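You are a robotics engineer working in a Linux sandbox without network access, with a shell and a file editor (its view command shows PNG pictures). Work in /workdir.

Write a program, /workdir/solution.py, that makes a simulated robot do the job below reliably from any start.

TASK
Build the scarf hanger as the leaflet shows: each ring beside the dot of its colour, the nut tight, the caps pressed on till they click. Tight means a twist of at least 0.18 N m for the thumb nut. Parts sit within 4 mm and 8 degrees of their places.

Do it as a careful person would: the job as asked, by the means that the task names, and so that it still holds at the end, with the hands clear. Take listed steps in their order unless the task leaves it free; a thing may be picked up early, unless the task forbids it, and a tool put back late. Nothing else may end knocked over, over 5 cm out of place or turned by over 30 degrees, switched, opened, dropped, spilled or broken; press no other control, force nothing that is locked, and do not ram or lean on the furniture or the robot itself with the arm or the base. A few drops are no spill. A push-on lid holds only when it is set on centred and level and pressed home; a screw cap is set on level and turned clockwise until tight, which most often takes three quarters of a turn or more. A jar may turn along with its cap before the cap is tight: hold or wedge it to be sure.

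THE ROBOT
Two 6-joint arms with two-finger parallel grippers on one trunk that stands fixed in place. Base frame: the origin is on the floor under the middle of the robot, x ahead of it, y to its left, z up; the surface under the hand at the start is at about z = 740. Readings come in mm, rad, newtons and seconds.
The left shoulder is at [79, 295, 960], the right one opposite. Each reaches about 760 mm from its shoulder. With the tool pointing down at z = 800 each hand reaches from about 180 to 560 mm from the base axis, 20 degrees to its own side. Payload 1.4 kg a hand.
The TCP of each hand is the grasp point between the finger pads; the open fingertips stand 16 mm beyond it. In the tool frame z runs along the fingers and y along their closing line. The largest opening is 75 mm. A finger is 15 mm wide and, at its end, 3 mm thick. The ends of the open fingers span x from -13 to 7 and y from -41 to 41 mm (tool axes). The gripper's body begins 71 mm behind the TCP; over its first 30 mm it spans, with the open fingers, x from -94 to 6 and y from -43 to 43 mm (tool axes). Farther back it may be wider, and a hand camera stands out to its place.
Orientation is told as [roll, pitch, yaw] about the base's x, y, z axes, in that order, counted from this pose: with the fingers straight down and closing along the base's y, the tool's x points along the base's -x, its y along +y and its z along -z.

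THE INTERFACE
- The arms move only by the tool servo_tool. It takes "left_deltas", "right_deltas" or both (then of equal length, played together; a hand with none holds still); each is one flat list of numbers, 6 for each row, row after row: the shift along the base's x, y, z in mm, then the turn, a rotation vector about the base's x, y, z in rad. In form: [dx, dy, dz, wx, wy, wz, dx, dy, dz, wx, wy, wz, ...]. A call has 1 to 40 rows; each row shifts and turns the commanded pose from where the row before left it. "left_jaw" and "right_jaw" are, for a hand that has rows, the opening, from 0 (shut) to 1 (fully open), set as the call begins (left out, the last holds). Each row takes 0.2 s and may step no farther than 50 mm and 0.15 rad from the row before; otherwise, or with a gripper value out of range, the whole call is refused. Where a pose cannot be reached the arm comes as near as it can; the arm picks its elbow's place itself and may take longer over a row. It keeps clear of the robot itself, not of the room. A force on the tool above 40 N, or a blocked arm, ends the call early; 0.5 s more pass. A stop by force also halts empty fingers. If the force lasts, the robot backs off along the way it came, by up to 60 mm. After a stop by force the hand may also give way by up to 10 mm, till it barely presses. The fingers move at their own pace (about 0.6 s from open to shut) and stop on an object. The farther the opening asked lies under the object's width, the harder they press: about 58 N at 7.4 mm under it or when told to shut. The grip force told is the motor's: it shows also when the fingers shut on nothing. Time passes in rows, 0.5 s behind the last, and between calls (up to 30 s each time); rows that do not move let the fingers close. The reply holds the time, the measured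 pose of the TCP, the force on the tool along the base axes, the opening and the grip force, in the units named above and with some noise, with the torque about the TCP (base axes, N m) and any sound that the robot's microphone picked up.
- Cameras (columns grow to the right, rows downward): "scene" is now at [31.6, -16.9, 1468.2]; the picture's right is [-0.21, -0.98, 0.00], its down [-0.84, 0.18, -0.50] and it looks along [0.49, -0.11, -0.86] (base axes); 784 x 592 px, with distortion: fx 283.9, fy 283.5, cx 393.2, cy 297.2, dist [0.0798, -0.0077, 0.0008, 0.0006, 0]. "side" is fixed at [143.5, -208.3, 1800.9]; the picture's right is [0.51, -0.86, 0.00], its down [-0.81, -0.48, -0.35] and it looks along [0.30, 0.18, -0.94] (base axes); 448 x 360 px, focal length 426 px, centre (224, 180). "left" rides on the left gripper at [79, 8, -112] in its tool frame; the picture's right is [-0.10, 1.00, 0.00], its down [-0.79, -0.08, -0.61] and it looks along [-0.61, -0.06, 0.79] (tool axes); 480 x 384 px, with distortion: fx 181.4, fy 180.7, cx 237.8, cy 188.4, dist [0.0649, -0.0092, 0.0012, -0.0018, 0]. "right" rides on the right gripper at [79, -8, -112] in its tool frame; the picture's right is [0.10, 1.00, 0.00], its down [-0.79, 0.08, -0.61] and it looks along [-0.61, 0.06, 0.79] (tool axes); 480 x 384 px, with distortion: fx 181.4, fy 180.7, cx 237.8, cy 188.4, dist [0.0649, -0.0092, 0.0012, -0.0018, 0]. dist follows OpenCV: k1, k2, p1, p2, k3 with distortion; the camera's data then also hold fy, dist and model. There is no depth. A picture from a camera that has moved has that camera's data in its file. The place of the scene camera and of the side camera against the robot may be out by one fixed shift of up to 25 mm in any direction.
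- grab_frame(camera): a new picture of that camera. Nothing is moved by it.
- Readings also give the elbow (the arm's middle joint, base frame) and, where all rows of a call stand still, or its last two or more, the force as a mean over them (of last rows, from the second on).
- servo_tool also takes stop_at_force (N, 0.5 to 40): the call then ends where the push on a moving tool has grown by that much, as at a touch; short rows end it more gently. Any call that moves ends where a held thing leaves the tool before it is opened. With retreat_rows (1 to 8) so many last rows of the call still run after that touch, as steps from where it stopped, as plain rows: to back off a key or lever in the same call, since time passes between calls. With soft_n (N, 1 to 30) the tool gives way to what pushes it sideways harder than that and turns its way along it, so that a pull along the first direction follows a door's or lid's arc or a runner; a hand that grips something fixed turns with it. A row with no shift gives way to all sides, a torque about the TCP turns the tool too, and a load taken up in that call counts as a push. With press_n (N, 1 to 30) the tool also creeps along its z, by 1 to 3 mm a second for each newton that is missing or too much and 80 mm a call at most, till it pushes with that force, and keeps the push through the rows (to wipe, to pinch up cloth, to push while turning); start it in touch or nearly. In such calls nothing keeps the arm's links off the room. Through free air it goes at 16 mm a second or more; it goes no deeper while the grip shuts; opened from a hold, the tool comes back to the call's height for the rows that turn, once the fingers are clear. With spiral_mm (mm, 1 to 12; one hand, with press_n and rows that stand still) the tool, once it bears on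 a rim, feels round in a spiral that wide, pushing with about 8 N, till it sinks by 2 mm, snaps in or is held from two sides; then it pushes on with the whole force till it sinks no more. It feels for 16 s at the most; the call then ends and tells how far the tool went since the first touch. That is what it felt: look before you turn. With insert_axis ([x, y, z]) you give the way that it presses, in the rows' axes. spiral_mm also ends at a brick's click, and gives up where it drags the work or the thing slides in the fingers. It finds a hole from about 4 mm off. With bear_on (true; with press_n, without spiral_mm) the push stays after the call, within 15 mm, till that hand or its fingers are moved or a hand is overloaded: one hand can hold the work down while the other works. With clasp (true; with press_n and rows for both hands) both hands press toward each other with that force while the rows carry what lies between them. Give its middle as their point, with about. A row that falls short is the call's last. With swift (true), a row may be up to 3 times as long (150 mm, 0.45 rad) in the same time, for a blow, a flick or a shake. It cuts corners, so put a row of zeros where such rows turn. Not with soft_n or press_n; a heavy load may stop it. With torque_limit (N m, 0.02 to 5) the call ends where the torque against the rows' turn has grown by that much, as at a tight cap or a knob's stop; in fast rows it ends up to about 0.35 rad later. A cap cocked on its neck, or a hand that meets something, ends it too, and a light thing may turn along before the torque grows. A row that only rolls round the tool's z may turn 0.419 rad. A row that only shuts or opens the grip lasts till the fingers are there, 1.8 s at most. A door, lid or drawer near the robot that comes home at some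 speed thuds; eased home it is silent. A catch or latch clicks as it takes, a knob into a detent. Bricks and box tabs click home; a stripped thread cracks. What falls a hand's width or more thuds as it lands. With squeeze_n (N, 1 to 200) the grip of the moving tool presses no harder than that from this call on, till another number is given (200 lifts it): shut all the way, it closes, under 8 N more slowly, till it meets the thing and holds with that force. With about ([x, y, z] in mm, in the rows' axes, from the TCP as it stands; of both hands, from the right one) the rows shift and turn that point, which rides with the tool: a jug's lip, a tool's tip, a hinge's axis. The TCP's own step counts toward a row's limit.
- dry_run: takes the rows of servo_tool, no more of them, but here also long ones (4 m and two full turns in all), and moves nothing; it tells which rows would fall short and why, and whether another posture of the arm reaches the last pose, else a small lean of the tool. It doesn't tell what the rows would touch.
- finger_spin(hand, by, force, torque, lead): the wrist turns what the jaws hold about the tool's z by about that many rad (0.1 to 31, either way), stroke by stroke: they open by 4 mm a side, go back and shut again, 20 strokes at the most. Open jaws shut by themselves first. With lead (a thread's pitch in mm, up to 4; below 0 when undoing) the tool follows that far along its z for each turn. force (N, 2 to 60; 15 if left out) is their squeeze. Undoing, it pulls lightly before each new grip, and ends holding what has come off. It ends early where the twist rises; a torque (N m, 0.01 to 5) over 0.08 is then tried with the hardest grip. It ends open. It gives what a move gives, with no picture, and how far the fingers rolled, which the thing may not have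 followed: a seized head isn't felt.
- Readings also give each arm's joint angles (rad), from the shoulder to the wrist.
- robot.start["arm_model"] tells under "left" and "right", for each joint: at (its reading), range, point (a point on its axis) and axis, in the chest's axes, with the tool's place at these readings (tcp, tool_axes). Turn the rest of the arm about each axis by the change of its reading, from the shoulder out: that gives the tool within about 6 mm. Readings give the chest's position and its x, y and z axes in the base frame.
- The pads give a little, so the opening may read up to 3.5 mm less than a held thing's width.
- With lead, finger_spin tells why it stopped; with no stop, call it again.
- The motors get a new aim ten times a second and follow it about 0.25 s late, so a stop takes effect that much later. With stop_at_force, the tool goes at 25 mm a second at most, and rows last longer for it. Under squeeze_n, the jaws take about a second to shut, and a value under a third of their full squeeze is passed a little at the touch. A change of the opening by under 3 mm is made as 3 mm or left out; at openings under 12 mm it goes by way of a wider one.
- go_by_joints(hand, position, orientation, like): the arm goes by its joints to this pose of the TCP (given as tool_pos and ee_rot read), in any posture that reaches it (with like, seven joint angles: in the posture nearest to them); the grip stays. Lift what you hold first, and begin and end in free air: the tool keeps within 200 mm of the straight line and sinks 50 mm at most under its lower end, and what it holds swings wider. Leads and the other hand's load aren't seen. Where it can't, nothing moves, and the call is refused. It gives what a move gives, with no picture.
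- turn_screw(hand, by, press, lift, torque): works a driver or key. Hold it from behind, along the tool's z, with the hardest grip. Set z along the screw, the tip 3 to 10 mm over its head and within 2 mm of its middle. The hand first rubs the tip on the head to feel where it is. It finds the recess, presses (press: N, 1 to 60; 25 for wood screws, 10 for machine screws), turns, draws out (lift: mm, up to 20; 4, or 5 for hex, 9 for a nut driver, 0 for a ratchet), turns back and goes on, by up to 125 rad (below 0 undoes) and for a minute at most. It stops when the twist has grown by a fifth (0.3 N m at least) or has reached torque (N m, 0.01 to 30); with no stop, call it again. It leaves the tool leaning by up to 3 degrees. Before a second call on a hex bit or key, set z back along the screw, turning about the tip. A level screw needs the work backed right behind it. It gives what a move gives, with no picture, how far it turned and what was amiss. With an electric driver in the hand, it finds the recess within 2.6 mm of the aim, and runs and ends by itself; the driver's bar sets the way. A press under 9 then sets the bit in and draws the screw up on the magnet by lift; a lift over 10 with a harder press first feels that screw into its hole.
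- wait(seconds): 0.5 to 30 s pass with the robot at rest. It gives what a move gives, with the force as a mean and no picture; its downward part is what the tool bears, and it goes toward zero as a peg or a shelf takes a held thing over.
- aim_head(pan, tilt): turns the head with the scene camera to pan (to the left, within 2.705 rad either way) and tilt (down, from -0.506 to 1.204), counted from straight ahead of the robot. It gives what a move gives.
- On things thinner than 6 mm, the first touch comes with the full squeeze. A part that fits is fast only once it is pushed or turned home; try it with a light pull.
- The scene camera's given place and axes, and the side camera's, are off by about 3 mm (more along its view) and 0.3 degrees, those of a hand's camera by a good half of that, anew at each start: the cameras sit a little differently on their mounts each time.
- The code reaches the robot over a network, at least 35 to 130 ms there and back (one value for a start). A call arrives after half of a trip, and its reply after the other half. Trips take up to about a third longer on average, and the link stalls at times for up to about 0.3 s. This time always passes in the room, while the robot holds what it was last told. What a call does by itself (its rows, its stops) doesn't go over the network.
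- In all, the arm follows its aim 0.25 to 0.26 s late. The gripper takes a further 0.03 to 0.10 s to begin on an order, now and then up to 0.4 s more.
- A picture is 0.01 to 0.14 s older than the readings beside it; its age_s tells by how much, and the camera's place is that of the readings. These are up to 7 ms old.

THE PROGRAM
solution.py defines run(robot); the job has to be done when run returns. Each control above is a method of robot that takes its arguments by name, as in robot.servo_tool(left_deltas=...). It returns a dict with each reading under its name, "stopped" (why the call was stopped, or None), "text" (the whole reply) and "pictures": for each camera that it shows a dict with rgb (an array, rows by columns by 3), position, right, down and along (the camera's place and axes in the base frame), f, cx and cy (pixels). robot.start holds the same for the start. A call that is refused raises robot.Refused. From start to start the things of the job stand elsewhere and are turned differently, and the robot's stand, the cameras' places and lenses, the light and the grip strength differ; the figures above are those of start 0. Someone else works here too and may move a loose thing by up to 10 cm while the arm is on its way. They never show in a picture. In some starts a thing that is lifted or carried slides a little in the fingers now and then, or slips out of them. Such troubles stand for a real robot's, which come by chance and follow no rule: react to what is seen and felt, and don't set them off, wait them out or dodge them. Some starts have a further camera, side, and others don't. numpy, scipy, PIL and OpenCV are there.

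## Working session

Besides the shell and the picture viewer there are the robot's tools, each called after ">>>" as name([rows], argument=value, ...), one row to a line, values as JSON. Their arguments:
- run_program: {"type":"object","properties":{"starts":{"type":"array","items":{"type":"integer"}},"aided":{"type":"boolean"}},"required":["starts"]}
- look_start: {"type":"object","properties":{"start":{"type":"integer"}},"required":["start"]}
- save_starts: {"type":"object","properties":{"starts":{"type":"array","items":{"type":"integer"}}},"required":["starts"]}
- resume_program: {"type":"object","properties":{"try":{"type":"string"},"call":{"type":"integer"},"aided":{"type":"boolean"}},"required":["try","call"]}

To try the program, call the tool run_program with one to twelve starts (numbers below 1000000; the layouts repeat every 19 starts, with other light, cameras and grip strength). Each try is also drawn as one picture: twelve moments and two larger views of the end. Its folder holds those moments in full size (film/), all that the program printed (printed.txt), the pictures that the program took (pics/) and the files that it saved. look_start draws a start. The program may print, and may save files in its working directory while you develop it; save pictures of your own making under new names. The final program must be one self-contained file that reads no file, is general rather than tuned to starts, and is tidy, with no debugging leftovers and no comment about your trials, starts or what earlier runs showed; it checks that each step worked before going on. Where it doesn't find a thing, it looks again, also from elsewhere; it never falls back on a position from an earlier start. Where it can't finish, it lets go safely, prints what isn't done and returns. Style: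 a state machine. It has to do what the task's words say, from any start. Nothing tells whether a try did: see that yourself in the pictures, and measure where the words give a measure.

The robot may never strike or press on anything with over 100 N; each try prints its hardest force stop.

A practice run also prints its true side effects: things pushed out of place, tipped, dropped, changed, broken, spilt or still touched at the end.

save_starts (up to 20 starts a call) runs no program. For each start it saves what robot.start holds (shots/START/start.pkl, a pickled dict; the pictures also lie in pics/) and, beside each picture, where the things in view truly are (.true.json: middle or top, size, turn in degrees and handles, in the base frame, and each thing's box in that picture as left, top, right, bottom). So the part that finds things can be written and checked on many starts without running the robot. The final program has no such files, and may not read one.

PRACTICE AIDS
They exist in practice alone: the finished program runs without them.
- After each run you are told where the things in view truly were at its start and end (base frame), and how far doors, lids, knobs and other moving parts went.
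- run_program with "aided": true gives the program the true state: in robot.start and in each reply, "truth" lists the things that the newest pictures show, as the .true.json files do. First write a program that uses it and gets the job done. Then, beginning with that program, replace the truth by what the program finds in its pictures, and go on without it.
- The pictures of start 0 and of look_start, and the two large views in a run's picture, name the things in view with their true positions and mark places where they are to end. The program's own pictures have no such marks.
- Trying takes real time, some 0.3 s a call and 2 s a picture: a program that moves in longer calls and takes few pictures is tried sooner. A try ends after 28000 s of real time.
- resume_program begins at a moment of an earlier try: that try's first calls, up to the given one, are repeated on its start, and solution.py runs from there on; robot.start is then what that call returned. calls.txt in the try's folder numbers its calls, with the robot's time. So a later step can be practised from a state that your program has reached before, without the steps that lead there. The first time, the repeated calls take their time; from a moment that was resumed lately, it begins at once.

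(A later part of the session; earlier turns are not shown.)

>>> run_program(starts=[23,26,20,27])

```text
start 23: the program ran to its end; ended at 623 s after 263 calls; force stops 0; side effects: none; picture: runs/025_start23/film.png
truly, at the start (base frame, mm): hanger bar middle [300.0, 2.0, 755.0], turned -90.0 degrees; hanger ring middle [409.0, -441.0, 746.0], turned -98.0 degrees; hanger ring middle [514.0, -327.0, 746.0], turned -66.0 degrees; hanger ring middle [307.0, -310.0, 746.0], turned 8.0 degrees; hanger ring middle [241.0, -430.0, 746.0], turned -9.0 degrees; hanger ring middle [401.0, -306.0, 746.0], turned 173.0 degrees; hanger hook middle [483.0, 387.0, 746.0], turned -67.0 degrees; clamp disc middle [485.0, 269.0, 744.0], turned -32.0 degrees; thumb nut middle [410.0, 89.0, 746.0], turned 44.0 degrees; ring cap middle [310.0, 300.0, 747.0], turned -158.0 degrees; ring cap middle [250.0, 280.0, 747.0], turned -122.0 degrees; ring cap middle [262.0, 357.0, 747.0], turned 88.0 degrees; ring cap middle [370.0, 230.0, 747.0], turned -27.0 degrees; ring cap middle [349.0, 353.0, 747.0], turned 45.0 degrees; leaflet middle [528.0, 2.0, 888.0], turned -90.0 degrees; red tape gun middle [124.0, 584.0, 769.0], turned 10.0 degrees
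truly, at the end (base frame, mm): hanger bar middle [300.0, -6.0, 756.0], turned -91.0 degrees; hanger ring middle [409.0, -441.0, 746.0], turned -98.0 degrees; hanger ring middle [514.0, -327.0, 746.0], turned -66.0 degrees; hanger ring middle [307.0, -310.0, 746.0], turned 8.0 degrees; hanger ring middle [241.0, -430.0, 746.0], turned -9.0 degrees; hanger ring middle [401.0, -306.0, 746.0], turned 173.0 degrees; hanger hook middle [360.0, -5.0, 746.0], turned -88.0 degrees; clamp disc middle [317.0, -7.0, 756.0], turned -56.0 degrees; thumb nut middle [318.0, -6.0, 766.0], turned 26.0 degrees; ring cap middle [310.0, 300.0, 747.0], turned -158.0 degrees; ring cap middle [250.0, 280.0, 747.0], turned -122.0 degrees; ring cap middle [262.0, 357.0, 747.0], turned 88.0 degrees; ring cap middle [370.0, 230.0, 747.0], turned -27.0 degrees; ring cap middle [349.0, 353.0, 747.0], turned 45.0 degrees; lip balm middle [190.0, -625.0, 772.0], turned -90.0 degrees; red tape gun middle [124.0, 584.0, 769.0], turned 10.0 degrees
434.89] [261.01 161.35] True 1.21
== 244 PICK 573s real 521
pick pink ring n36/0.29 p[ 425.55 -433.29  739.63] r[ -0.07  -0.04 -97.55] sw0.17 [ 1.14  1.6  -0.37 -0.    0.    0.15]
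Trying to take a part: the pink ring is not where it was.
== 246 RECOVER 578s real 524
== 246 SURVEY 578s real 524
survey n172/0.64 p[284.77   5.12 739.68] r[  0.1   -0.08 -90.53] sw-0.07 ['pi', 'or', 'gr', 'bl', 'pu', 'ca', 'ca', 'ca', 'ca', 'ca']
== 248 PLAN 583s real 527
HOP pink ring right [  0.   -43.4    1.15  57.6 ] 0.00 [ 423.31 -435.36] [260.9  161.35] True 1.21
== 248 PICK 583s real 527
pick pink ring n43/0.34 p[ 427.84 -435.36  735.89] r[ -0.11  -0.04 -97.89] sw0.27 [ 4.53  0.   -4.11 -0.    0.    0.16]
Trying to take a part: the pink ring is not where it was.
== 250 RECOVER 588s real 530
== 250 SURVEY 588s real 530
survey n183/0.68 p[284.87   5.09 739.42] r[  0.13  -0.08 -90.53] sw-0.08 ['pi', 'or', 'gr', 'bl', 'pu', 'ca', 'ca', 'ca', 'ca', 'ca']
== 252 PLAN 593s real 533
HOP pink ring right [  0.   -43.4    1.15  57.6 ] 0.00 [ 426.2 -433.8] [261.01 161.32] True 1.21
== 252 PICK 593s real 533
pick pink ring n42/0.33 p[ 427.6  -433.56  737.1 ] r[ -0.1    0.03 -96.85] sw0.12 [ 1.4   0.24 -2.9   0.    0.    0.07]
Trying to take a part: the pink ring is not where it was.
== 254 RECOVER 598s real 536
== 254 SURVEY 598s real 536
survey n186/0.69 p[284.83   5.08 739.53] r[  0.14  -0.09 -90.54] sw-0.08 ['pi', 'or', 'gr', 'bl', 'pu', 'ca', 'ca', 'ca', 'ca', 'ca']
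== 256 PLAN 603s real 539
HOP pink ring right [  0.   -43.4    1.15  57.6 ] 0.00 [ 425.97 -433.78] [261.01 161.32] True 1.21
== 256 PICK 603s real 539
pick pink ring n42/0.33 p[ 427.68 -433.88  737.05] r[ -0.17   0.06 -96.88] sw0.06 [ 1.72 -0.1  -2.95  0.    0.    0.08]
Trying to take a part: the pink ring is not where it was.
== 258 RECOVER 608s real 542
== 258 SURVEY 608s real 542
survey n181/0.67 p[284.86   5.09 739.43] r[  0.12  -0.07 -90.54] sw-0.08 ['pi', 'or', 'gr', 'bl', 'pu', 'ca', 'ca', 'ca', 'ca', 'ca']
== 260 PLAN 613s real 545
HOP pink ring right [  0.   -43.4    1.15  57.6 ] 0.00 [ 422.4  -435.82] [261.03 161.32] True 1.21
== 260 PICK 613s real 545
pick pink ring n30/0.24 p[ 426.99 -435.83  738.12] r[ -0.06   0.07 -99.78] sw0.09 [ 4.59 -0.01 -1.88  0.    0.    0.13]
Trying to take a part: the pink ring is not where it was.
== 262 RECOVER 618s real 548
== 262 SURVEY 618s real 548
== 263 FINISH 623s real 550
Not done: pink ring, orange ring, green ring, blue ring, purple ring, cap, cap, cap, cap, cap.

start 26: the program ran to its end; ended at 679 s after 311 calls; force stops 0; side effects: none; picture: runs/025_start26/film.png
truly, at the start (base frame, mm): hanger bar middle [344.0, 26.0, 755.0], turned -98.0 degrees; hanger ring middle [560.0, -399.0, 746.0], turned -101.0 degrees; hanger ring middle [581.0, -287.0, 746.0], turned -105.0 degrees; hanger ring middle [355.0, -264.0, 746.0], turned -35.0 degrees; hanger ring middle [376.0, -418.0, 746.0], turned 62.0 degrees; hanger ring middle [456.0, -161.0, 746.0], turned 3.0 degrees; hanger hook middle [536.0, 343.0, 746.0], turned -49.0 degrees; clamp disc middle [487.0, 216.0, 744.0], turned -70.0 degrees; thumb nut middle [473.0, 145.0, 746.0], turned 146.0 degrees; ring cap middle [337.0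, 296.0, 747.0], turned 154.0 degrees; ring cap middle [448.0, 279.0, 747.0], turned 71.0 degrees; ring cap middle [293.0, 323.0, 747.0], turned 62.0 degrees; ring cap middle [341.0, 257.0, 747.0], turned 67.0 degrees; ring cap middle [396.0, 399.0, 747.0], turned -127.0 degrees; leaflet middle [587.0, -5.0, 888.0], turned -90.0 degrees; red tape gun middle [174.0, 584.0, 769.0], turned 10.0 degrees
truly, at the end (base frame, mm): hanger bar middle [367.0, 17.0, 756.0], turned -122.0 degrees; hanger ring middle [560.0, -399.0, 746.0], turned -101.0 degrees; hanger ring middle [581.0, -287.0, 746.0], turned -105.0 degrees; hanger ring middle [355.0, -264.0, 746.0], turned -35.0 degrees; hanger ring middle [376.0, -418.0, 746.0], turned 62.0 degrees; hanger ring middle [456.0, -161.0, 746.0], turned 3.0 degrees; hanger hook middle [418.0, -14.0, 746.0], turned -122.0 degrees; clamp disc middle [381.0, 9.0, 756.0], turned -95.0 degrees; thumb nut middle [382.0, 8.0, 766.0], turned 109.0 degrees; ring cap middle [337.0, 296.0, 747.0], turned 154.0 degrees; ring cap middle [448.0, 279.0, 747.0], turned 71.0 degrees; ring cap middle [293.0, 323.0, 747.0], turned 62.0 degrees; ring cap middle [341.0, 257.0, 747.0], turned 67.0 degrees; ring cap middle [396.0, 399.0, 747.0], turned -127.0 degrees; red tape gun middle [174.0, 584.0, 769.0], turned 10.0 degrees; leaflet middle [587.0, -5.0, 888.0], turned -90.0 degrees
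truly, parts that move: brown carton right top flap turns from 90 (shut) to 0 (open) degrees: -0 at the start, -0 to -0 on the way, -0 at the end
88 TIGHTEN 616s real 556
  TEXT 295 left hand out of reach, approached as far as the arm can: row 25 (row 25: the arm would meet the other arm; short by 4.0 mm and 0.0 rad)
  TEXT 297 left hand out of reach, approached as far as the arm can: row 1 (row 1: the arm would meet the other arm; short by 8.0 mm and 0.0 rad)
Trying to turn the nut tight: the fingers did not close on the nut.
== 298 RECOVER 642s real 572
  TEXT 300 right hand out of reach, approached as far as the arm can: row 1 (row 1: the arm would meet the other arm; short by 9.0 mm and 0.0 rad)
== 300 SURVEY 645s real 574
survey n198/0.71 p[376.5    6.77 739.09] r[   0.39   -0.34 -122.04] sw-0.16 ['pi', 'or', 'gr', 'bl', 'pu', 'ca', 'ca', 'ca', 'ca', 'ca']
== 303 PLAN 660s real 585
== 303 TIGHTEN 660s real 585
Trying to turn the nut tight: the left hand has no free way.
== 309 RECOVER 675s real 592
== 311 SURVEY 679s real 594
Trying to find the bar and the loose parts again: the left hand has no free way.
== 311 RECOVER 679s real 594
== 311 SURVEY 679s real 594
Trying to find the bar and the loose parts again: the left hand has no free way.
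== 311 RECOVER 679s real 594
== 311 SURVEY 679s real 594
Trying to find the bar and the loose parts again: the left hand has no free way.
== 311 RECOVER 679s real 594
== 311 SURVEY 679s real 594
Trying to find the bar and the loose parts again: the left hand has no free way.
== 311 RECOVER 679s real 594
== 311 SURVEY 679s real 594
Trying to find the bar and the loose parts again: the left hand has no free way.
== 311 RECOVER 679s real 594
== 311 SURVEY 679s real 594
Trying to find the bar and the loose parts again: the left hand has no free way.
== 311 RECOVER 679s real 594
== 311 SURVEY 679s real 594
Trying to find the bar and the loose parts again: the left hand has no free way.
== 311 RECOVER 679s real 594
== 311 SURVEY 679s real 594
Trying to find the bar and the loose parts again: the left hand has no free way.
== 311 RECOVER 679s real 595
== 311 SURVEY 679s real 595
Trying to find the bar and the loose parts again: the left hand has no free way.
== 311 RECOVER 679s real 595
== 311 SURVEY 679s real 595
Trying to find the bar and the loose parts again: the left hand has no free way.
== 311 RECOVER 679s real 595
== 311 SURVEY 679s real 595
Trying to find the bar and the loose parts again: the left hand has no free way.
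== 311 FINISH 679s real 595
Not done: thumb nut, pink ring, orange ring, green ring, blue ring, purple ring, cap, cap, cap, cap, cap.

start 20: the program ran to its end; ended at 1901 s after 1062 calls; force stops 0; side effects: none; picture: runs/025_start20/film.png
truly, at the start (base frame, mm): hanger bar middle [433.0, 63.0, 755.0], turned -92.0 degrees; hanger ring middle [450.0, -352.0, 746.0], turned 53.0 degrees; hanger ring middle [554.0, -280.0, 746.0], turned 15.0 degrees; hanger ring middle [296.0, -163.0, 746.0], turned 124.0 degrees; hanger ring middle [342.0, -327.0, 746.0], turned -93.0 degrees; hanger ring middle [407.0, -196.0, 746.0], turned -89.0 degrees; hanger hook middle [403.0, 412.0, 746.0], turned 76.0 degrees; clamp disc middle [517.0, 316.0, 744.0], turned 90.0 degrees; thumb nut middle [469.0, 318.0, 746.0], turned 89.0 degrees; ring cap middle [341.0, 258.0, 747.0], turned 46.0 degrees; ring cap middle [333.0, 330.0, 747.0], turned 10.0 degrees; ring cap middle [306.0, 220.0, 747.0], turned 83.0 degrees; ring cap middle [405.0, 301.0, 747.0], turned -99.0 degrees; ring cap middle [289.0, 462.0, 747.0], turned 139.0 degrees; leaflet middle [577.0, 62.0, 888.0], turned -88.0 degrees; red tape gun middle [174.0, 634.0, 769.0], turned 10.0 degrees
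truly, at the end (base frame, mm): hanger bar middle [383.0, 14.0, 756.0], turned -91.0 degrees; hanger ring middle [329.0, 171.0, 746.0], turned -91.0 degrees; hanger ring middle [328.0, 94.0, 746.0], turned -93.0 degrees; hanger ring middle [327.0, 17.0, 746.0], turned -94.0 degrees; hanger ring middle [325.0, -62.0, 746.0], turned -93.0 degrees; hanger ring middle [324.0, -140.0, 746.0], turned -92.0 degrees; hanger hook middle [443.0, 11.0, 746.0], turned -93.0 degrees; clamp disc middle [400.0, 14.0, 756.0], turned 84.0 degrees; thumb nut middle [401.0, 13.0, 766.0], turned 63.0 degrees; ring cap middle [356.0, -64.0, 758.0], turned 51.0 degrees; ring cap middle [358.0, 14.0, 758.0], turned 18.0 degrees; ring cap middle [359.0, 92.0, 758.0], turned 91.0 degrees; ring cap middle [361.0, 170.0, 758.0], turned -91.0 degrees; ring cap middle [354.0, -142.0, 758.0], turned 143.0 degrees; lip balm middle [240.0, -575.0, 772.0], turned -90.0 degrees; rolled undercap middle [160.0, -575.0, 775.0], turned -90.0 degrees
t [-0.35  0.53 12.93] [ 0.13 -0.14  0.  ]
grip n5/0.50 p[ 141.28 -360.15  764.51] r[  0.04  -0.15 -41.8 ] sw-0.00 [ 0.05 -0.02  0.    0.   -0.   -0.  ] 15.80
slid [-0.15 -0.09  0.  ] [-0.01  0.04 -0.  ]
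sight [ 0.05  0.08 12.75] [ 0.05 -0.15  0.  ]
grip n5/0.50 p[ 141.51 -360.36  763.19] r[ -0.05  -0.23 -41.8 ] sw-0.00 [ 0.04 -0.    0.    0.   -0.   -0.  ] 15.80
slid [-0.17 -0.1   0.  ] [-0.01  0.04 -0.  ]
sight [ 0.14  0.03 11.41] [-0.03 -0.23 -0.  ]
C0 -3.31 [-0.03  0.25 -0.15]
C 0 -1.79 [ 0.34 -0.09] [-0.15 -0.28] [ 1.46 -2.05  0.13] 15.80 -0.50
C 1 -1.33 [ 1.77 -0.3 ] [-0.21 -0.44] [-0.16  0.12  0.46] 15.80 1.10
C 2 0.74 [ 0.56 -0.36] [-0.18 -0.4 ] [-0.71  1.29  0.5 ] 15.80 1.00
C 3 1.65 [ 0.67 -0.75] [-0.22 -0.45] [ 0.24 -0.02  0.7 ] 15.80 2.10
grip n6/0.60 p[ 141.14 -361.29  758.23] r[ -0.3   -0.38 -41.79] sw-0.15 [-0.16 -0.02 -0.    0.    0.   -0.  ] 15.80
slid [-0.09 -0.11  0.  ] [-0.01  0.07 -0.  ]
sight [ 0.38 -0.83  6.79] [-0.24 -0.42 -0.  ]
Cdepth 1.31
C 4 3.78 [ 0.53 -0.49] [-0.16 -0.34] [-0.8   1.12  0.45] 15.80 3.60
C 5 7.37 [ 0.5  -0.08] [-0.29 -0.38] [ 2.21 -2.81  2.31] 15.80 4.00
C 6 7.68 [ 0.19 -0.39] [-0.33 -0.35] [-0.77  1.81  3.18] 15.80 7.70
C 7 7.89 [ 0.31 -0.4 ] [-0.4  -0.43] [ 0.45 -0.4   4.19] 15.80 11.50
C 8 8.00 [ 0.78 -0.64] [-0.5  -0.35] [-1.89  2.98  4.48] 15.80 15.40
C 9 8.21 [ 0.02 -1.14] [-0.57 -0.44] [0.31 0.96 5.48] 15.80 19.20
C 10 8.59 [-0.04 -1.37] [-0.62 -0.24] [-0.59  1.9   7.06] 15.80 22.80
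C 11 9.17 [-0.03 -1.27] [-0.89 -0.  ] [0.01 1.35 8.73] 15.80 26.20
C 12 9.39 [ 0.09 -1.38] [-0.96 -0.09] [-0.21  1.85  8.96] 15.80 30.00
C 13 9.68 [ 0.06 -1.61] [-1.05 -0.01] [-0.85  2.95  9.79] 15.80 33.70
  TEXT 1051 heard: snap
C 14 10.65 [ 0.09 -1.44] [-1.11  0.19] [-1.37  3.19 10.62] 15.80 36.70
C 15 11.04 [ 0.16 -1.57] [-1.2   0.28] [-3.24  5.54 12.28] 15.80 40.30
C 16 11.04 [-0.05 -1.78] [-1.25  0.32] [-1.82  4.31 13.55] 15.80 44.30
C 17 11.32 [ 0.  -1.9] [-1.25  0.48] [-2.34  5.25 14.74] 15.80 48.00
grip n9/0.90 p[ 142.32 -360.72  748.22] r[ -1.24   0.62 -41.81] sw-0.13 [-0.27  0.07 -0.    0.    0.   -0.  ] 15.80
slid [ 0.04 -0.07  0.01] [-0.01  0.09 -0.  ]
sight [ 0.41  0.11 -0.61] [-1.27  0.5   0.01]
Cdepth 8.71 0
SEATED cap n28/0.88 p[ 358.37 -144.88  752.33] r[ -1.08  -0.03 -91.06] sw-0.03 [ 0.01  0.02  0.07 -0.02  0.   -0.  ]
== 1059 SURVEY 1891s real 1844
survey n131/0.93 p[387.71  11.54 737.93] r[  0.12  -0.09 -91.2 ] sw-0.03 []
== 1062 PLAN 1901s real 1853
== 1062 FINISH 1901s real 1853
The hanger is built.

start 27: the program ran to its end; ended at 421 s after 220 calls; force stops 0; side effects: none; picture: runs/025_start27/film.png
truly, at the start (base frame, mm): hanger bar middle [449.0, 6.0, 755.0], turned 94.0 degrees; hanger ring middle [525.0, -459.0, 746.0], turned -126.0 degrees; hanger ring middle [620.0, -332.0, 746.0], turned -174.0 degrees; hanger ring middle [398.0, -277.0, 746.0], turned -94.0 degrees; hanger ring middle [400.0, -434.0, 746.0], turned -149.0 degrees; hanger ring middle [507.0, -290.0, 746.0], turned -80.0 degrees; hanger hook middle [570.0, 365.0, 746.0], turned 129.0 degrees; clamp disc middle [539.0, -9.0, 744.0], turned 20.0 degrees; thumb nut middle [483.0, 251.0, 746.0], turned -88.0 degrees; ring cap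 middle [443.0, 236.0, 747.0], turned -10.0 degrees; ring cap middle [332.0, 219.0, 747.0], turned 14.0 degrees; ring cap middle [359.0, 366.0, 747.0], turned -162.0 degrees; ring cap middle [480.0, 336.0, 747.0], turned -101.0 degrees; ring cap middle [447.0, 415.0, 747.0], turned -175.0 degrees; lip balm middle [290.0, -625.0, 772.0], turned -90.0 degrees; rolled undercap middle [210.0, -625.0, 775.0], turned -90.0 degrees
truly, at the end (base frame, mm): hanger bar middle [500.0, 255.0, 755.0], turned 97.0 degrees; hanger ring middle [525.0, -459.0, 746.0], turned -126.0 degrees; hanger ring middle [620.0, -332.0, 746.0], turned -174.0 degrees; hanger ring middle [398.0, -277.0, 746.0], turned -94.0 degrees; hanger ring middle [400.0, -434.0, 746.0], turned -149.0 degrees; hanger ring middle [507.0, -290.0, 746.0], turned -80.0 degrees; hanger hook middle [439.0, 246.0, 746.0], turned 100.0 degrees; clamp disc middle [482.0, 252.0, 756.0], turned 22.0 degrees; thumb nut middle [482.0, 253.0, 772.0], turned -82.0 degrees; ring cap middle [459.0, 377.0, 747.0], turned 69.0 degrees; ring cap middle [332.0, 219.0, 747.0], turned 14.0 degrees; ring cap middle [359.0, 366.0, 747.0], turned -162.0 degrees; ring cap middle [489.0, 464.0, 747.0], turned -7.0 degrees; ring cap middle [447.0, 415.0, 747.0], turned -175.0 degrees; red tape gun middle [224.0, 584.0, 769.0], turned 10.0 degrees; rolled undercap middle [210.0, -625.0, 775.0], turned -90.0 degrees
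.21 253.64 740.15] r[-0.25  0.12 97.4 ] sw-0.04 ['th', 'pi', 'or', 'gr', 'bl', 'pu', 'ca', 'ca', 'ca', 'ca', 'ca']
== 213 PLAN 362s real 307
Trying to choose the next step: no hand can bring the thumb nut to its place.
== 213 RECOVER 362s real 312
== 213 SURVEY 362s real 312
survey n164/0.62 p[504.23 253.64 740.08] r[-0.22  0.09 97.41] sw-0.04 ['th', 'pi', 'or', 'gr', 'bl', 'pu', 'ca', 'ca', 'ca', 'ca', 'ca']
== 214 PLAN 362s real 315
Trying to choose the next step: no hand can bring the thumb nut to its place.
== 214 RECOVER 362s real 320
== 214 SURVEY 362s real 320
survey n168/0.64 p[504.21 253.61 740.11] r[-0.27  0.13 97.41] sw-0.05 ['th', 'pi', 'or', 'gr', 'bl', 'pu', 'ca', 'ca', 'ca', 'ca', 'ca']
== 215 PLAN 362s real 324
Trying to choose the next step: no hand can bring the thumb nut to its place.
== 215 RECOVER 362s real 329
== 215 SURVEY 362s real 329
survey n164/0.62 p[504.21 253.56 740.15] r[-0.35  0.17 97.36] sw-0.05 ['th', 'pi', 'or', 'gr', 'bl', 'pu', 'ca', 'ca', 'ca', 'ca', 'ca']
== 216 PLAN 362s real 332
Trying to choose the next step: no hand can bring the thumb nut to its place.
== 216 RECOVER 362s real 337
== 216 SURVEY 362s real 337
survey n164/0.62 p[504.13 253.56 740.3 ] r[-0.34  0.15 97.38] sw-0.04 ['th', 'pi', 'or', 'gr', 'bl', 'pu', 'ca', 'ca', 'ca', 'ca', 'ca']
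== 217 PLAN 362s real 341
Trying to choose the next step: no hand can bring the thumb nut to its place.
== 217 RECOVER 362s real 346
== 217 SURVEY 362s real 346
survey n166/0.63 p[504.2  253.62 740.19] r[-0.32  0.17 97.37] sw-0.04 ['th', 'pi', 'or', 'gr', 'bl', 'pu', 'ca', 'ca', 'ca', 'ca', 'ca']
== 218 PLAN 362s real 350
Trying to choose the next step: no hand can bring the thumb nut to its place.
== 218 RECOVER 362s real 355
== 218 SURVEY 362s real 355
survey n167/0.63 p[504.18 253.57 740.2 ] r[-0.33  0.13 97.39] sw-0.05 ['th', 'pi', 'or', 'gr', 'bl', 'pu', 'ca', 'ca', 'ca', 'ca', 'ca']
== 219 PLAN 362s real 359
Trying to choose the next step: no hand can bring the thumb nut to its place.
== 219 RECOVER 362s real 364
== 219 SURVEY 362s real 364
survey n169/0.64 p[504.2  253.65 740.1 ] r[-0.23  0.14 97.39] sw-0.05 ['th', 'pi', 'or', 'gr', 'bl', 'pu', 'ca', 'ca', 'ca', 'ca', 'ca']
== 220 PLAN 362s real 368
Trying to choose the next step: no hand can bring the thumb nut to its place.
== 220 RECOVER 362s real 374
== 220 SURVEY 362s real 374
== 220 FINISH 362s real 374
Not done: thumb nut, pink ring, orange ring, green ring, blue ring, purple ring, cap, cap, cap, cap, cap.
```

```bash
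cd /workdir; grep -v "^grip\|^slid \|^sight\|^C " runs/025_start20/printed.txt | cut -c1-170 | head -230
```

```text
== 0 EXPLORE 0s real 0
bench [437.01  61.31] -91.84 [ 254.01 -336.69] [649.01 513.31] [525.39  58.04] ['pink', 'orange', 'green', 'blue', 'purple']
== 4 SURVEY 8s real 7
survey n189/0.66 p[437.27  60.97 739.61] r[  0.3    0.02 -91.72] sw-0.09 ['ho', 'cl', 'th', 'pi', 'or', 'gr', 'bl', 'pu', 'ca', 'ca', 'ca', 'ca', 'ca']
== 5 PLAN 8s real 9
== 5 CALIBRATE 8s real 9
calib 0.09 165
calib 0.45 164
calib 0.70 165
calib 1.28 135
calib 3.42 198
calib 3.76 147
calib 4.07 179
== 21 PLAN 52s real 38
== 21 CALIBRATE 52s real 38
calib 0.08 177
calib 1.20 174
calib 1.88 266
calib 1.97 168
calib 2.34 156
calib 2.93 152
calib 3.35 254
== 37 PLAN 93s real 67
site 6.86 [-60.   -70.     0.     0.     0.     0.03]
HOP purple ring right [  0.   -43.4    1.36  57.6 ] 0.00 [ 441.42 -196.82] [ 439.91 -198.72] False 1.00
== 37 PICK 93s real 75
pick purple ring n83/0.66 p[ 441.79 -197.9   739.54] r[  0.03   0.   -89.33] sw-0.03 [ 0.38 -1.08 -0.46  0.   -0.    0.01]
shut [-1.37 -0.26] 3.19 -0.63 55.20
== 51 LAY 123s real 92
== 59 SURVEY 138s real 103
survey n199/0.69 p[437.27  60.91 739.61] r[  0.33   0.01 -91.72] sw-0.10 ['ho', 'cl', 'th', 'pi', 'or', 'gr', 'bl', 'pu', 'ca', 'ca', 'ca', 'ca', 'ca']
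== 61 PLAN 146s real 109
HOP green ring right [  0.   -43.4   -1.15  57.6 ] 0.00 [ 274.09 -182.34] [ 342.1  -269.32] False 1.22
== 61 PICK 146s real 109
pick green ring n92/0.73 p[ 274.12 -183.28  739.58] r[  0.03   0.03 124.35] sw0.05 [ 0.03 -0.94 -0.42 -0.    0.   -0.  ]
shut [-0.88 -1.57] 3.02 0.14 56.50
== 75 LAY 168s real 122
== 81 SURVEY 180s real 131
survey n199/0.69 p[437.37  60.87 739.44] r[  0.34  -0.03 -91.75] sw-0.10 ['ho', 'cl', 'th', 'pi', 'or', 'gr', 'bl', 'pu', 'ca', 'ca', 'ca', 'ca', 'ca']
== 83 PLAN 186s real 135
== 83 SLIDE 186s real 135
shut [-0.47  0.9 ] 3.20 1.08 54.10
slide [-57.02 -69.81   0.     0.     0.     0.05]
slide [-2.17 -0.58  0.    0.    0.    0.01]
== 100 SURVEY 216s real 155
survey n225/0.78 p[380.84  -8.03 738.14] r[  0.22   0.02 -90.25] sw-0.09 ['ho', 'cl', 'th', 'pi', 'or', 'gr', 'bl', 'pu', 'ca', 'ca', 'ca', 'ca', 'ca']
== 102 PLAN 223s real 160
HOP hook left [ 1.72 92.64 -0.07  7.8 ] 0.00 [447.89 398.08] [359.13 215.32] False 3.46
== 102 PICK 223s real 160
pick hook n102/0.82 p[447.59 398.89 741.24] r[-0.09 -0.05 75.57] sw-0.12 [-0.3   0.8   1.24  0.   -0.   -0.01]
shut [-1.04 -2.06] 2.82 1.91 9.20
== 115 LAY 243s real 173
== 122 SURVEY 260s real 185
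survey n226/0.80 p[380.7   -7.95 738.47] r[  0.22   0.12 -90.2 ] sw-0.09 ['ho', 'cl', 'th', 'pi', 'or', 'gr', 'bl', 'pu', 'ca', 'ca', 'ca', 'ca', 'ca']
== 124 PLAN 267s real 191
HOP hook left [24.32 63.71  1.4   7.8 ] 24.00 [357.96 207.67] [398.95  -8.01] True 2.46
== 124 PICK 267s real 191
pick hook n84/0.62 p[358.9  208.27 740.36] r[  -0.21    0.07 -105.48] sw0.05 [ 0.94  0.61  0.36  0.    0.   -0.  ]
shut [-2.01  0.83] 2.45 1.60 8.40
== 138 MOUNT 290s real 204
SUNK 0 7.44 [-2.49  0.99] 0.40
DEPTH 10.38 [-2.84  0.62]
DOWN [-1.38 -0.39  0.3  -0.   -0.03 -0.01] 2.60
SEATED hook n77/0.56 p[401.15  -7.77 738.98] r[ -0.33   0.97 -89.64] sw-0.01 [ 0.63  0.15 -1.1  -0.    0.01  0.  ]
== 162 SURVEY 315s real 231
survey n203/0.75 p[381.49  -8.39 738.42] r[  0.22   0.18 -90.14] sw-0.09 ['cl', 'th', 'pi', 'or', 'gr', 'bl', 'pu', 'ca', 'ca', 'ca', 'ca', 'ca']
== 164 PLAN 324s real 236
HOP clamp disc left [ 0.    0.   -0.73 36.  ] 32.00 [520.52 313.03] [462.02 -90.92] False 2.97
== 164 PICK 324s real 237
pick clamp disc n61/0.95 p[521.76 312.34 738.35] r[0.04 0.11 0.  ] sw-0.02 [ 1.24 -0.69 -1.65  0.    0.    0.  ]
shut [-2.09 -0.71] 1.84 0.61 34.80
== 178 LAY 346s real 249
== 184 SURVEY 361s real 258
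survey n206/0.76 p[381.5   -8.48 738.43] r[  0.25   0.14 -90.16] sw-0.10 ['cl', 'th', 'pi', 'or', 'gr', 'bl', 'pu', 'ca', 'ca', 'ca', 'ca', 'ca']
== 187 PLAN 371s real 264
HOP clamp disc right [ 0.    0.    1.99 36.  ] 0.00 [461.9  -89.45] [399.75  -8.53] True 1.00
== 187 PICK 371s real 264
pick clamp disc n60/0.94 p[463.07 -90.58 740.13] r[0.09 0.01 0.  ] sw-0.02 [ 1.17 -1.14  0.13  0.    0.    0.  ]
shut [-1.84 -1.5 ] 3.90 -0.03 32.60
== 202 MOUNT 396s real 279
SUNK 0 2.56 [ 0.01 -0.06] 0.90
TWISTED 10.68 [ 0.3  -1.58] -0.68
DEPTH 10.99 [-0.11 -0.45]
DOWN [ 0.07  0.62 -0.26 -0.02 -0.01  0.  ] 1.23
SEATED clamp disc n38/0.59 p[399.3   -9.35 751.1 ] r[  0.27  -0.33 -90.27] sw-0.02 [ 0.14 -0.19 -0.3   0.   -0.   -0.  ]
== 227 SURVEY 422s real 308
survey n193/0.71 p[382.67  -9.6  737.98] r[  0.2    0.15 -90.26] sw-0.09 ['th', 'pi', 'or', 'gr', 'bl', 'pu', 'ca', 'ca', 'ca', 'ca', 'ca']
== 229 PLAN 432s real 313
HOP thumb nut left [ 0.    0.    0.31 28.  ] 0.00 [472.23 315.53] [400.92  -9.68] True 1.00
== 229 PICK 432s real 313
pick thumb nut n41/0.64 p[471.31 316.07 741.39] r[0.   0.01 0.  ] sw-0.10 [-0.91  0.54  1.39  0.    0.   -0.  ]
shut [-0.26 -0.38] 2.10 0.28 25.10
== 242 MOUNT 452s real 324
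SUNK 0 4.42 [-0.31 -0.12] 1.50
DEPTH 4.43 [-0.14  0.08]
SEATED thumb nut n37/0.58 p[399.67  -9.79 766.58] r[  0.06   0.39 -90.28] sw-0.38 [-0.26  0.31  5.39  0.    0.01 -0.  ]
== 256 SURVEY 470s real 343
survey n203/0.75 p[382.44  -9.83 738.12] r[  0.24   0.08 -90.31] sw-0.09 ['pi', 'or', 'gr', 'bl', 'pu', 'ca', 'ca', 'ca', 'ca', 'ca']
== 258 PLAN 478s real 348
== 258 TIGHTEN 478s real 348
stroke [404.79  -7.62  23.34  -2.59  -0.01] 0.03 10.74 0.00
stroke [406.51  -6.28  23.98  -2.59  -0.01] 0.05 9.37 0.00
stroke [407.19  -5.49  21.89  -2.59  -0.01] 0.06 8.83 0.00
stroke [409.38  -4.9   21.48  -2.59  -0.  ] 0.02 8.49 0.00
stroke [410.57  -4.42  22.44  -2.6   -0.  ] 0.04 7.72 0.00
stroke [412.95  -4.88  22.18  -2.6   -0.  ] -0.01 7.55 0.00
stroke [414.53  -3.77  22.99  -2.59   0.  ] 0.05 7.18 0.00
stroke [415.65  -4.06  22.96  -2.6    0.  ] 0.03 7.20 0.00
stroke [416.59  -3.88  22.21  -2.6    0.01] 0.00 6.81 0.00
stroke [416.76  -3.89  22.54  -2.6    0.01] 0.01 6.69 0.00
  TEXT 329 stopped in row 3 (left hand): the torque grew by the amount asked; the commanded pose is now the measured one
stroke [419.01  -2.97  21.71   1.01   0.01] 0.06 10.20 0.12
twist [416.43  -3.29  21.47   1.14  -0.  ] 0.07 5.09
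twist [417.38  -3.43  21.38   1.08  -0.  ] 0.10 5.59
twist [419.13  -4.4   21.37   1.01  -0.  ] 0.15 5.25
twist [420.61  -5.2   21.86   0.95   0.  ] 0.14 5.40
twist [422.12  -5.45  22.11   0.88   0.  ] 0.17 5.82
twist [423.03  -5.52  21.57   0.82   0.  ] 0.27 5.23
twist [423.93  -5.99  21.94   0.76   0.  ] 0.29 5.57
twist [426.02  -6.64  21.98   0.69   0.01] 0.35 5.66
twist [426.61  -6.49  22.37   0.62   0.01] 0.29 5.89
twist [422.    -4.85  21.21   0.51   0.  ] 0.02 1.46
stroke [422.21  -4.94  21.29   0.51   0.01] 0.01 1.61 0.02
  TEXT 352 stopped in row 5 (left hand): the torque grew by the amount asked; the commanded pose is now the measured one
stroke [422.37  -1.58  22.06   0.76  -0.  ] 0.01 9.00 0.12
twist [420.37  -0.68  21.25   1.15   0.  ] 0.09 8.72
twist [420.03  -0.3   21.1    1.07   0.  ] 0.05 8.80
twist [419.96  -0.83  21.28   0.99   0.  ] 0.00 9.07
twist [420.02  -0.8   21.21   0.93   0.  ] 0.04 8.97
twist [420.01  -0.03  21.22   0.86   0.  ] 0.10 8.65
twist [418.98   0.41  21.69   0.8    0.  ] 0.13 8.87
twist [416.8    2.16  21.88   0.75  -0.01] 0.28 8.56
twist [414.54   3.31  22.46   0.69  -0.01] 0.36 8.21
twist [414.39   3.6   22.32   0.62  -0.02] 0.40 9.00
stroke [418.76   0.04  21.14   0.69  -0.01] -0.03 9.59 0.40
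== 371 SURVEY 783s real 674
survey n193/0.76 p[403.11  10.15 739.98] r[   0.03    0.22 -133.85] sw-0.10 ['pi', 'or', 'gr', 'bl', 'pu', 'ca', 'ca', 'ca', 'ca', 'ca']
== 374 PLAN 798s real 682
site 4.20 [-20.     0.     0.     0.     0.     0.77]
== 374 SLIDE 798s real 684
shut [0.8  0.33] 1.45 0.55 55.00
slide [-19.38  -0.83   0.     0.     0.     0.76]
slide [-0.68 -2.09  0.    0.    0.    0.  ]
== 390 SURVEY 831s real 705
survey n196/0.73 p[384.5   11.69 738.65] r[  0.24   0.12 -90.28] sw-0.08 ['pi', 'or', 'gr', 'bl', 'pu', 'ca', 'ca', 'ca', 'ca', 'ca']
== 392 PLAN 839s real 710
HOP cap left [ 0.    0.   -0.31 17.  ] 0.00 [309.62 216.18] [305.39 232.05] False 1.03
== 392 PICK 839s real 710
pick cap n30/0.94 p[309.94 217.08 740.17] r[ 0.02  0.02 -0.  ] sw0.04 [ 0.32  0.9   0.17  0.    0.   -0.  ]
shut [-1.96  0.88] 1.96 1.90 15.60
== 405 LAY 860s real 721
== 411 SURVEY 870s real 727
survey n200/0.74 p[384.55  11.7  738.53] r[  0.29   0.08 -90.29] sw-0.08 ['pi', 'or', 'gr', 'bl', 'pu', 'ca', 'ca', 'ca', 'ca', 'ca']
== 413 PLAN 876s real 730
HOP pink ring right [ 22.43 -56.35  -2.09   5.8 ] 0.00 [ 428.47 -327.79] [360.04 167.82] True 1.05
== 413 PICK 876s real 730
pick pink ring n53/0.49 p[ 430.03 -333.99  740.05] r[ 0.01 -0.13 50.42] sw0.08 [ 1.56 -6.2   0.05  0.   -0.    0.06]
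shut [-1.73  0.03] 3.36 -1.41 5.90
== 429 MOUNT 899s real 742
SUNK 0 7.13 [ 0.78 -0.72] -0.10
DEPTH 6.48 [ 1.31 -1.4 ]
DOWN [ 1.85 -1.29  2.77 -0.04 -0.03 -0.02] 3.02
DOWN2 [ 2.92  0.89  1.5  -0.03 -0.04 -0.02] 3.89
SEATED pink ring n40/0.38 p[361.97 170.29 743.07] r[  0.29   0.39 -88.85] sw0.23 [-0.01  0.85  1.89  0.    0.01  0.03]
== 449 SURVEY 930s real 769
survey n188/0.77 p[385.31  13.75 738.51] r[  0.2    0.09 -90.84] sw-0.07 ['or', 'gr', 'bl', 'pu', 'ca', 'ca', 'ca', 'ca', 'ca']
== 452 PLAN 941s real 774
HOP orange ring right [  0.   -43.4    1.57  57.6 ] 0.00 [ 551.57 -247.96] [361.16  92.11] True 1.22
== 452 PICK 941s real 774
pick orange ring n54/0.43 p[ 548.82 -252.62  737.42] r[-0.11 -0.04 16.6 ] sw0.06 [-2.75 -4.66 -2.58 -0.   -0.    0.18]
shut [-1.25 -0.32] 3.53 -1.22 56.80
== 468 MOUNT 967s real 787
SUNK 0 6.03 [ 0.83 -0.48] 0.42
DEPTH 5.96 [ 0.78 -0.28]
DOWN [ 0.87  0.09 -0.77  0.01  0.01 -0.01] 2.22
SEATED orange ring n64/0.51 p[359.58  92.15 743.04] r[  0.31  -1.34 -90.55] sw0.16 [ 0.15  0.07  2.59  0.01 -0.03  0.  ]
== 490 SURVEY 994s real 811
survey n169/0.77 p[385.48  13.8  738.34] r[  0.16   0.05 -90.88] sw-0.05 ['gr', 'bl', 'pu', 'ca', 'ca', 'ca', 'ca', 'ca']
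== 492 PLAN 1002s real 816
HOP green ring right [-22.43 -30.45  -2.09   5.8 ] 0.00 [ 343.94 -265.62] [360.19  14.19] True 1.03
== 492 PICK 1002s real 816
pick green ring n75/0.71 p[ 345.13 -267.87  738.76] r[ 0.07  0.04 87.06] sw0.04 [ 1.19 -2.25 -1.24 -0.    0.    0.  ]
shut [-0.03 -0.16] 3.82 -0.86 5.90
== 507 MOUNT 1024s real 826
SUNK 0 3.54 [0.63 0.7 ] 1.74
DEPTH 3.55 [0.2  0.54]
DOWN [ 0.29  0.43 -0.86 -0.01 -0.01 -0.01] 4.24
SEATED green ring n73/0.70 p[359.47  15.48 741.12] r[  0.71  -0.14 -91.2 ] sw-0.06 [-0.63  0.39  0.35  0.01 -0.   -0.01]
== 523 SURVEY 1047s real 846
survey n155/0.79 p[385.68  13.85 738.65] r[  0.21   0.04 -90.87] sw-0.08 ['bl', 'pu', 'ca', 'ca', 'ca', 'ca', 'ca']
== 526 PLAN 1057s real 851
HOP blue ring right [  0.   -69.3   -3.14   5.8 ] 0.00 [ 376.88 -328.42] [359.19 -63.76] True 1.14
== 526 PICK 1057s real 851
pick blue ring n82/0.74 p[ 377.   -331.03  739.05] r[ -0.05   0.01 -92.57] sw0.00 [ 0.12 -2.61 -0.95  0.    0.    0.01]
shut [-1.   -0.03] 2.56 -0.48 6.20
== 540 MOUNT 1079s real 862
SUNK 0 6.23 [ 0.43 -0.49] 1.18
DEPTH 5.73 [ 0.49 -0.76]
DOWN [ 0.94 -0.17  1.84 -0.02 -0.01 -0.02] 3.82
SEATED blue ring n69/0.64 p[358.8  -63.82 741.94] r[ -0.12  -1.66 -90.42] sw-0.16 [ 0.27  0.07  1.7  -0.   -0.03  0.01]
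== 560 SURVEY 1101s real 887
survey n139/0.81 p[386.    13.71 738.5 ] r[  0.21  -0.04 -90.87] sw-0.06 ['pu', 'ca', 'ca', 'ca', 'ca', 'ca']
== 562 PLAN 1109s real 893
HOP purple ring right [  0.   -43.4    1.15  57.6 ] 0.00 [ 438.22 -194.58] [ 358.34 -141.89] True 1.22
== 562 PICK 1109s real 893
pick purple ring n85/0.67 p[ 439.24 -196.92  739.25] r[ 0.12  0.07 21.72] sw0.02 [ 1.02 -2.34 -0.75  0.    0.   -0.01]
shut [-1.66 -1.83] 1.90 -0.58 56.50
== 576 MOUNT 1131s real 909
SUNK 0 5.90 [ 0.66 -0.11] 0.63
DEPTH 5.78 [ 0.59 -0.07]
DOWN [ 0.06  0.21 -1.    0.01 -0.01 -0.  ] 4.24
SEATED purple ring n84/0.67 p[ 357.54 -141.45  741.24] r[  1.37   0.3  -90.87] sw-0.04 [ 0.14 -0.02  1.18  0.02  0.    0.  ]
== 592 SURVEY 1151s real 930
survey n133/0.89 p[386.3   13.96 737.8 ] r[  0.19  -0.1  -90.9 ] sw-0.04 ['ca', 'ca', 'ca', 'ca', 'ca']
== 594 PLAN 1158s real 934
HOP cap left [ 0.    0.   -1.15 17.  ] 0.00 [292.32 458.43] [363.45 170.34] True 1.00
== 594 PICK 1158s real 935
pick cap n28/0.88 p[292.73 459.   740.17] r[0.01 0.02 0.  ] sw0.07 [0.4  0.57 0.17 0.   0.   0.  ]
shut [0.29 0.59] 1.62 3.00 15.40
== 606 MOUNT 1177s real 948
Trying to put the part on its pin: the cap has slid in the fingers.
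== 612 RECOVER 1185s real 957
== 613 LAY 1186s real 959
== 619 SURVEY 1199s real 970
survey n136/0.93 p[386.59  14.02 737.21] r[  0.18  -0.09 -90.88] sw-0.02 ['ca', 'ca', 'ca', 'ca', 'ca']
== 621 PLAN 1204s real 974
HOP cap left [ 0.    0.   -1.15 17.  ] 0.00 [408.54 297.47] [363.69 170.39] True 1.00
== 621 PICK 1204s real 974
pick cap n31/0.97 p[408.61 298.35 740.04] r[ 0.02  0.   -0.  ] sw0.02 [ 0.07  0.88  0.04  0.    0.   -0.  ]
shut [-2.81  0.34] 2.45 1.22 15.60
```

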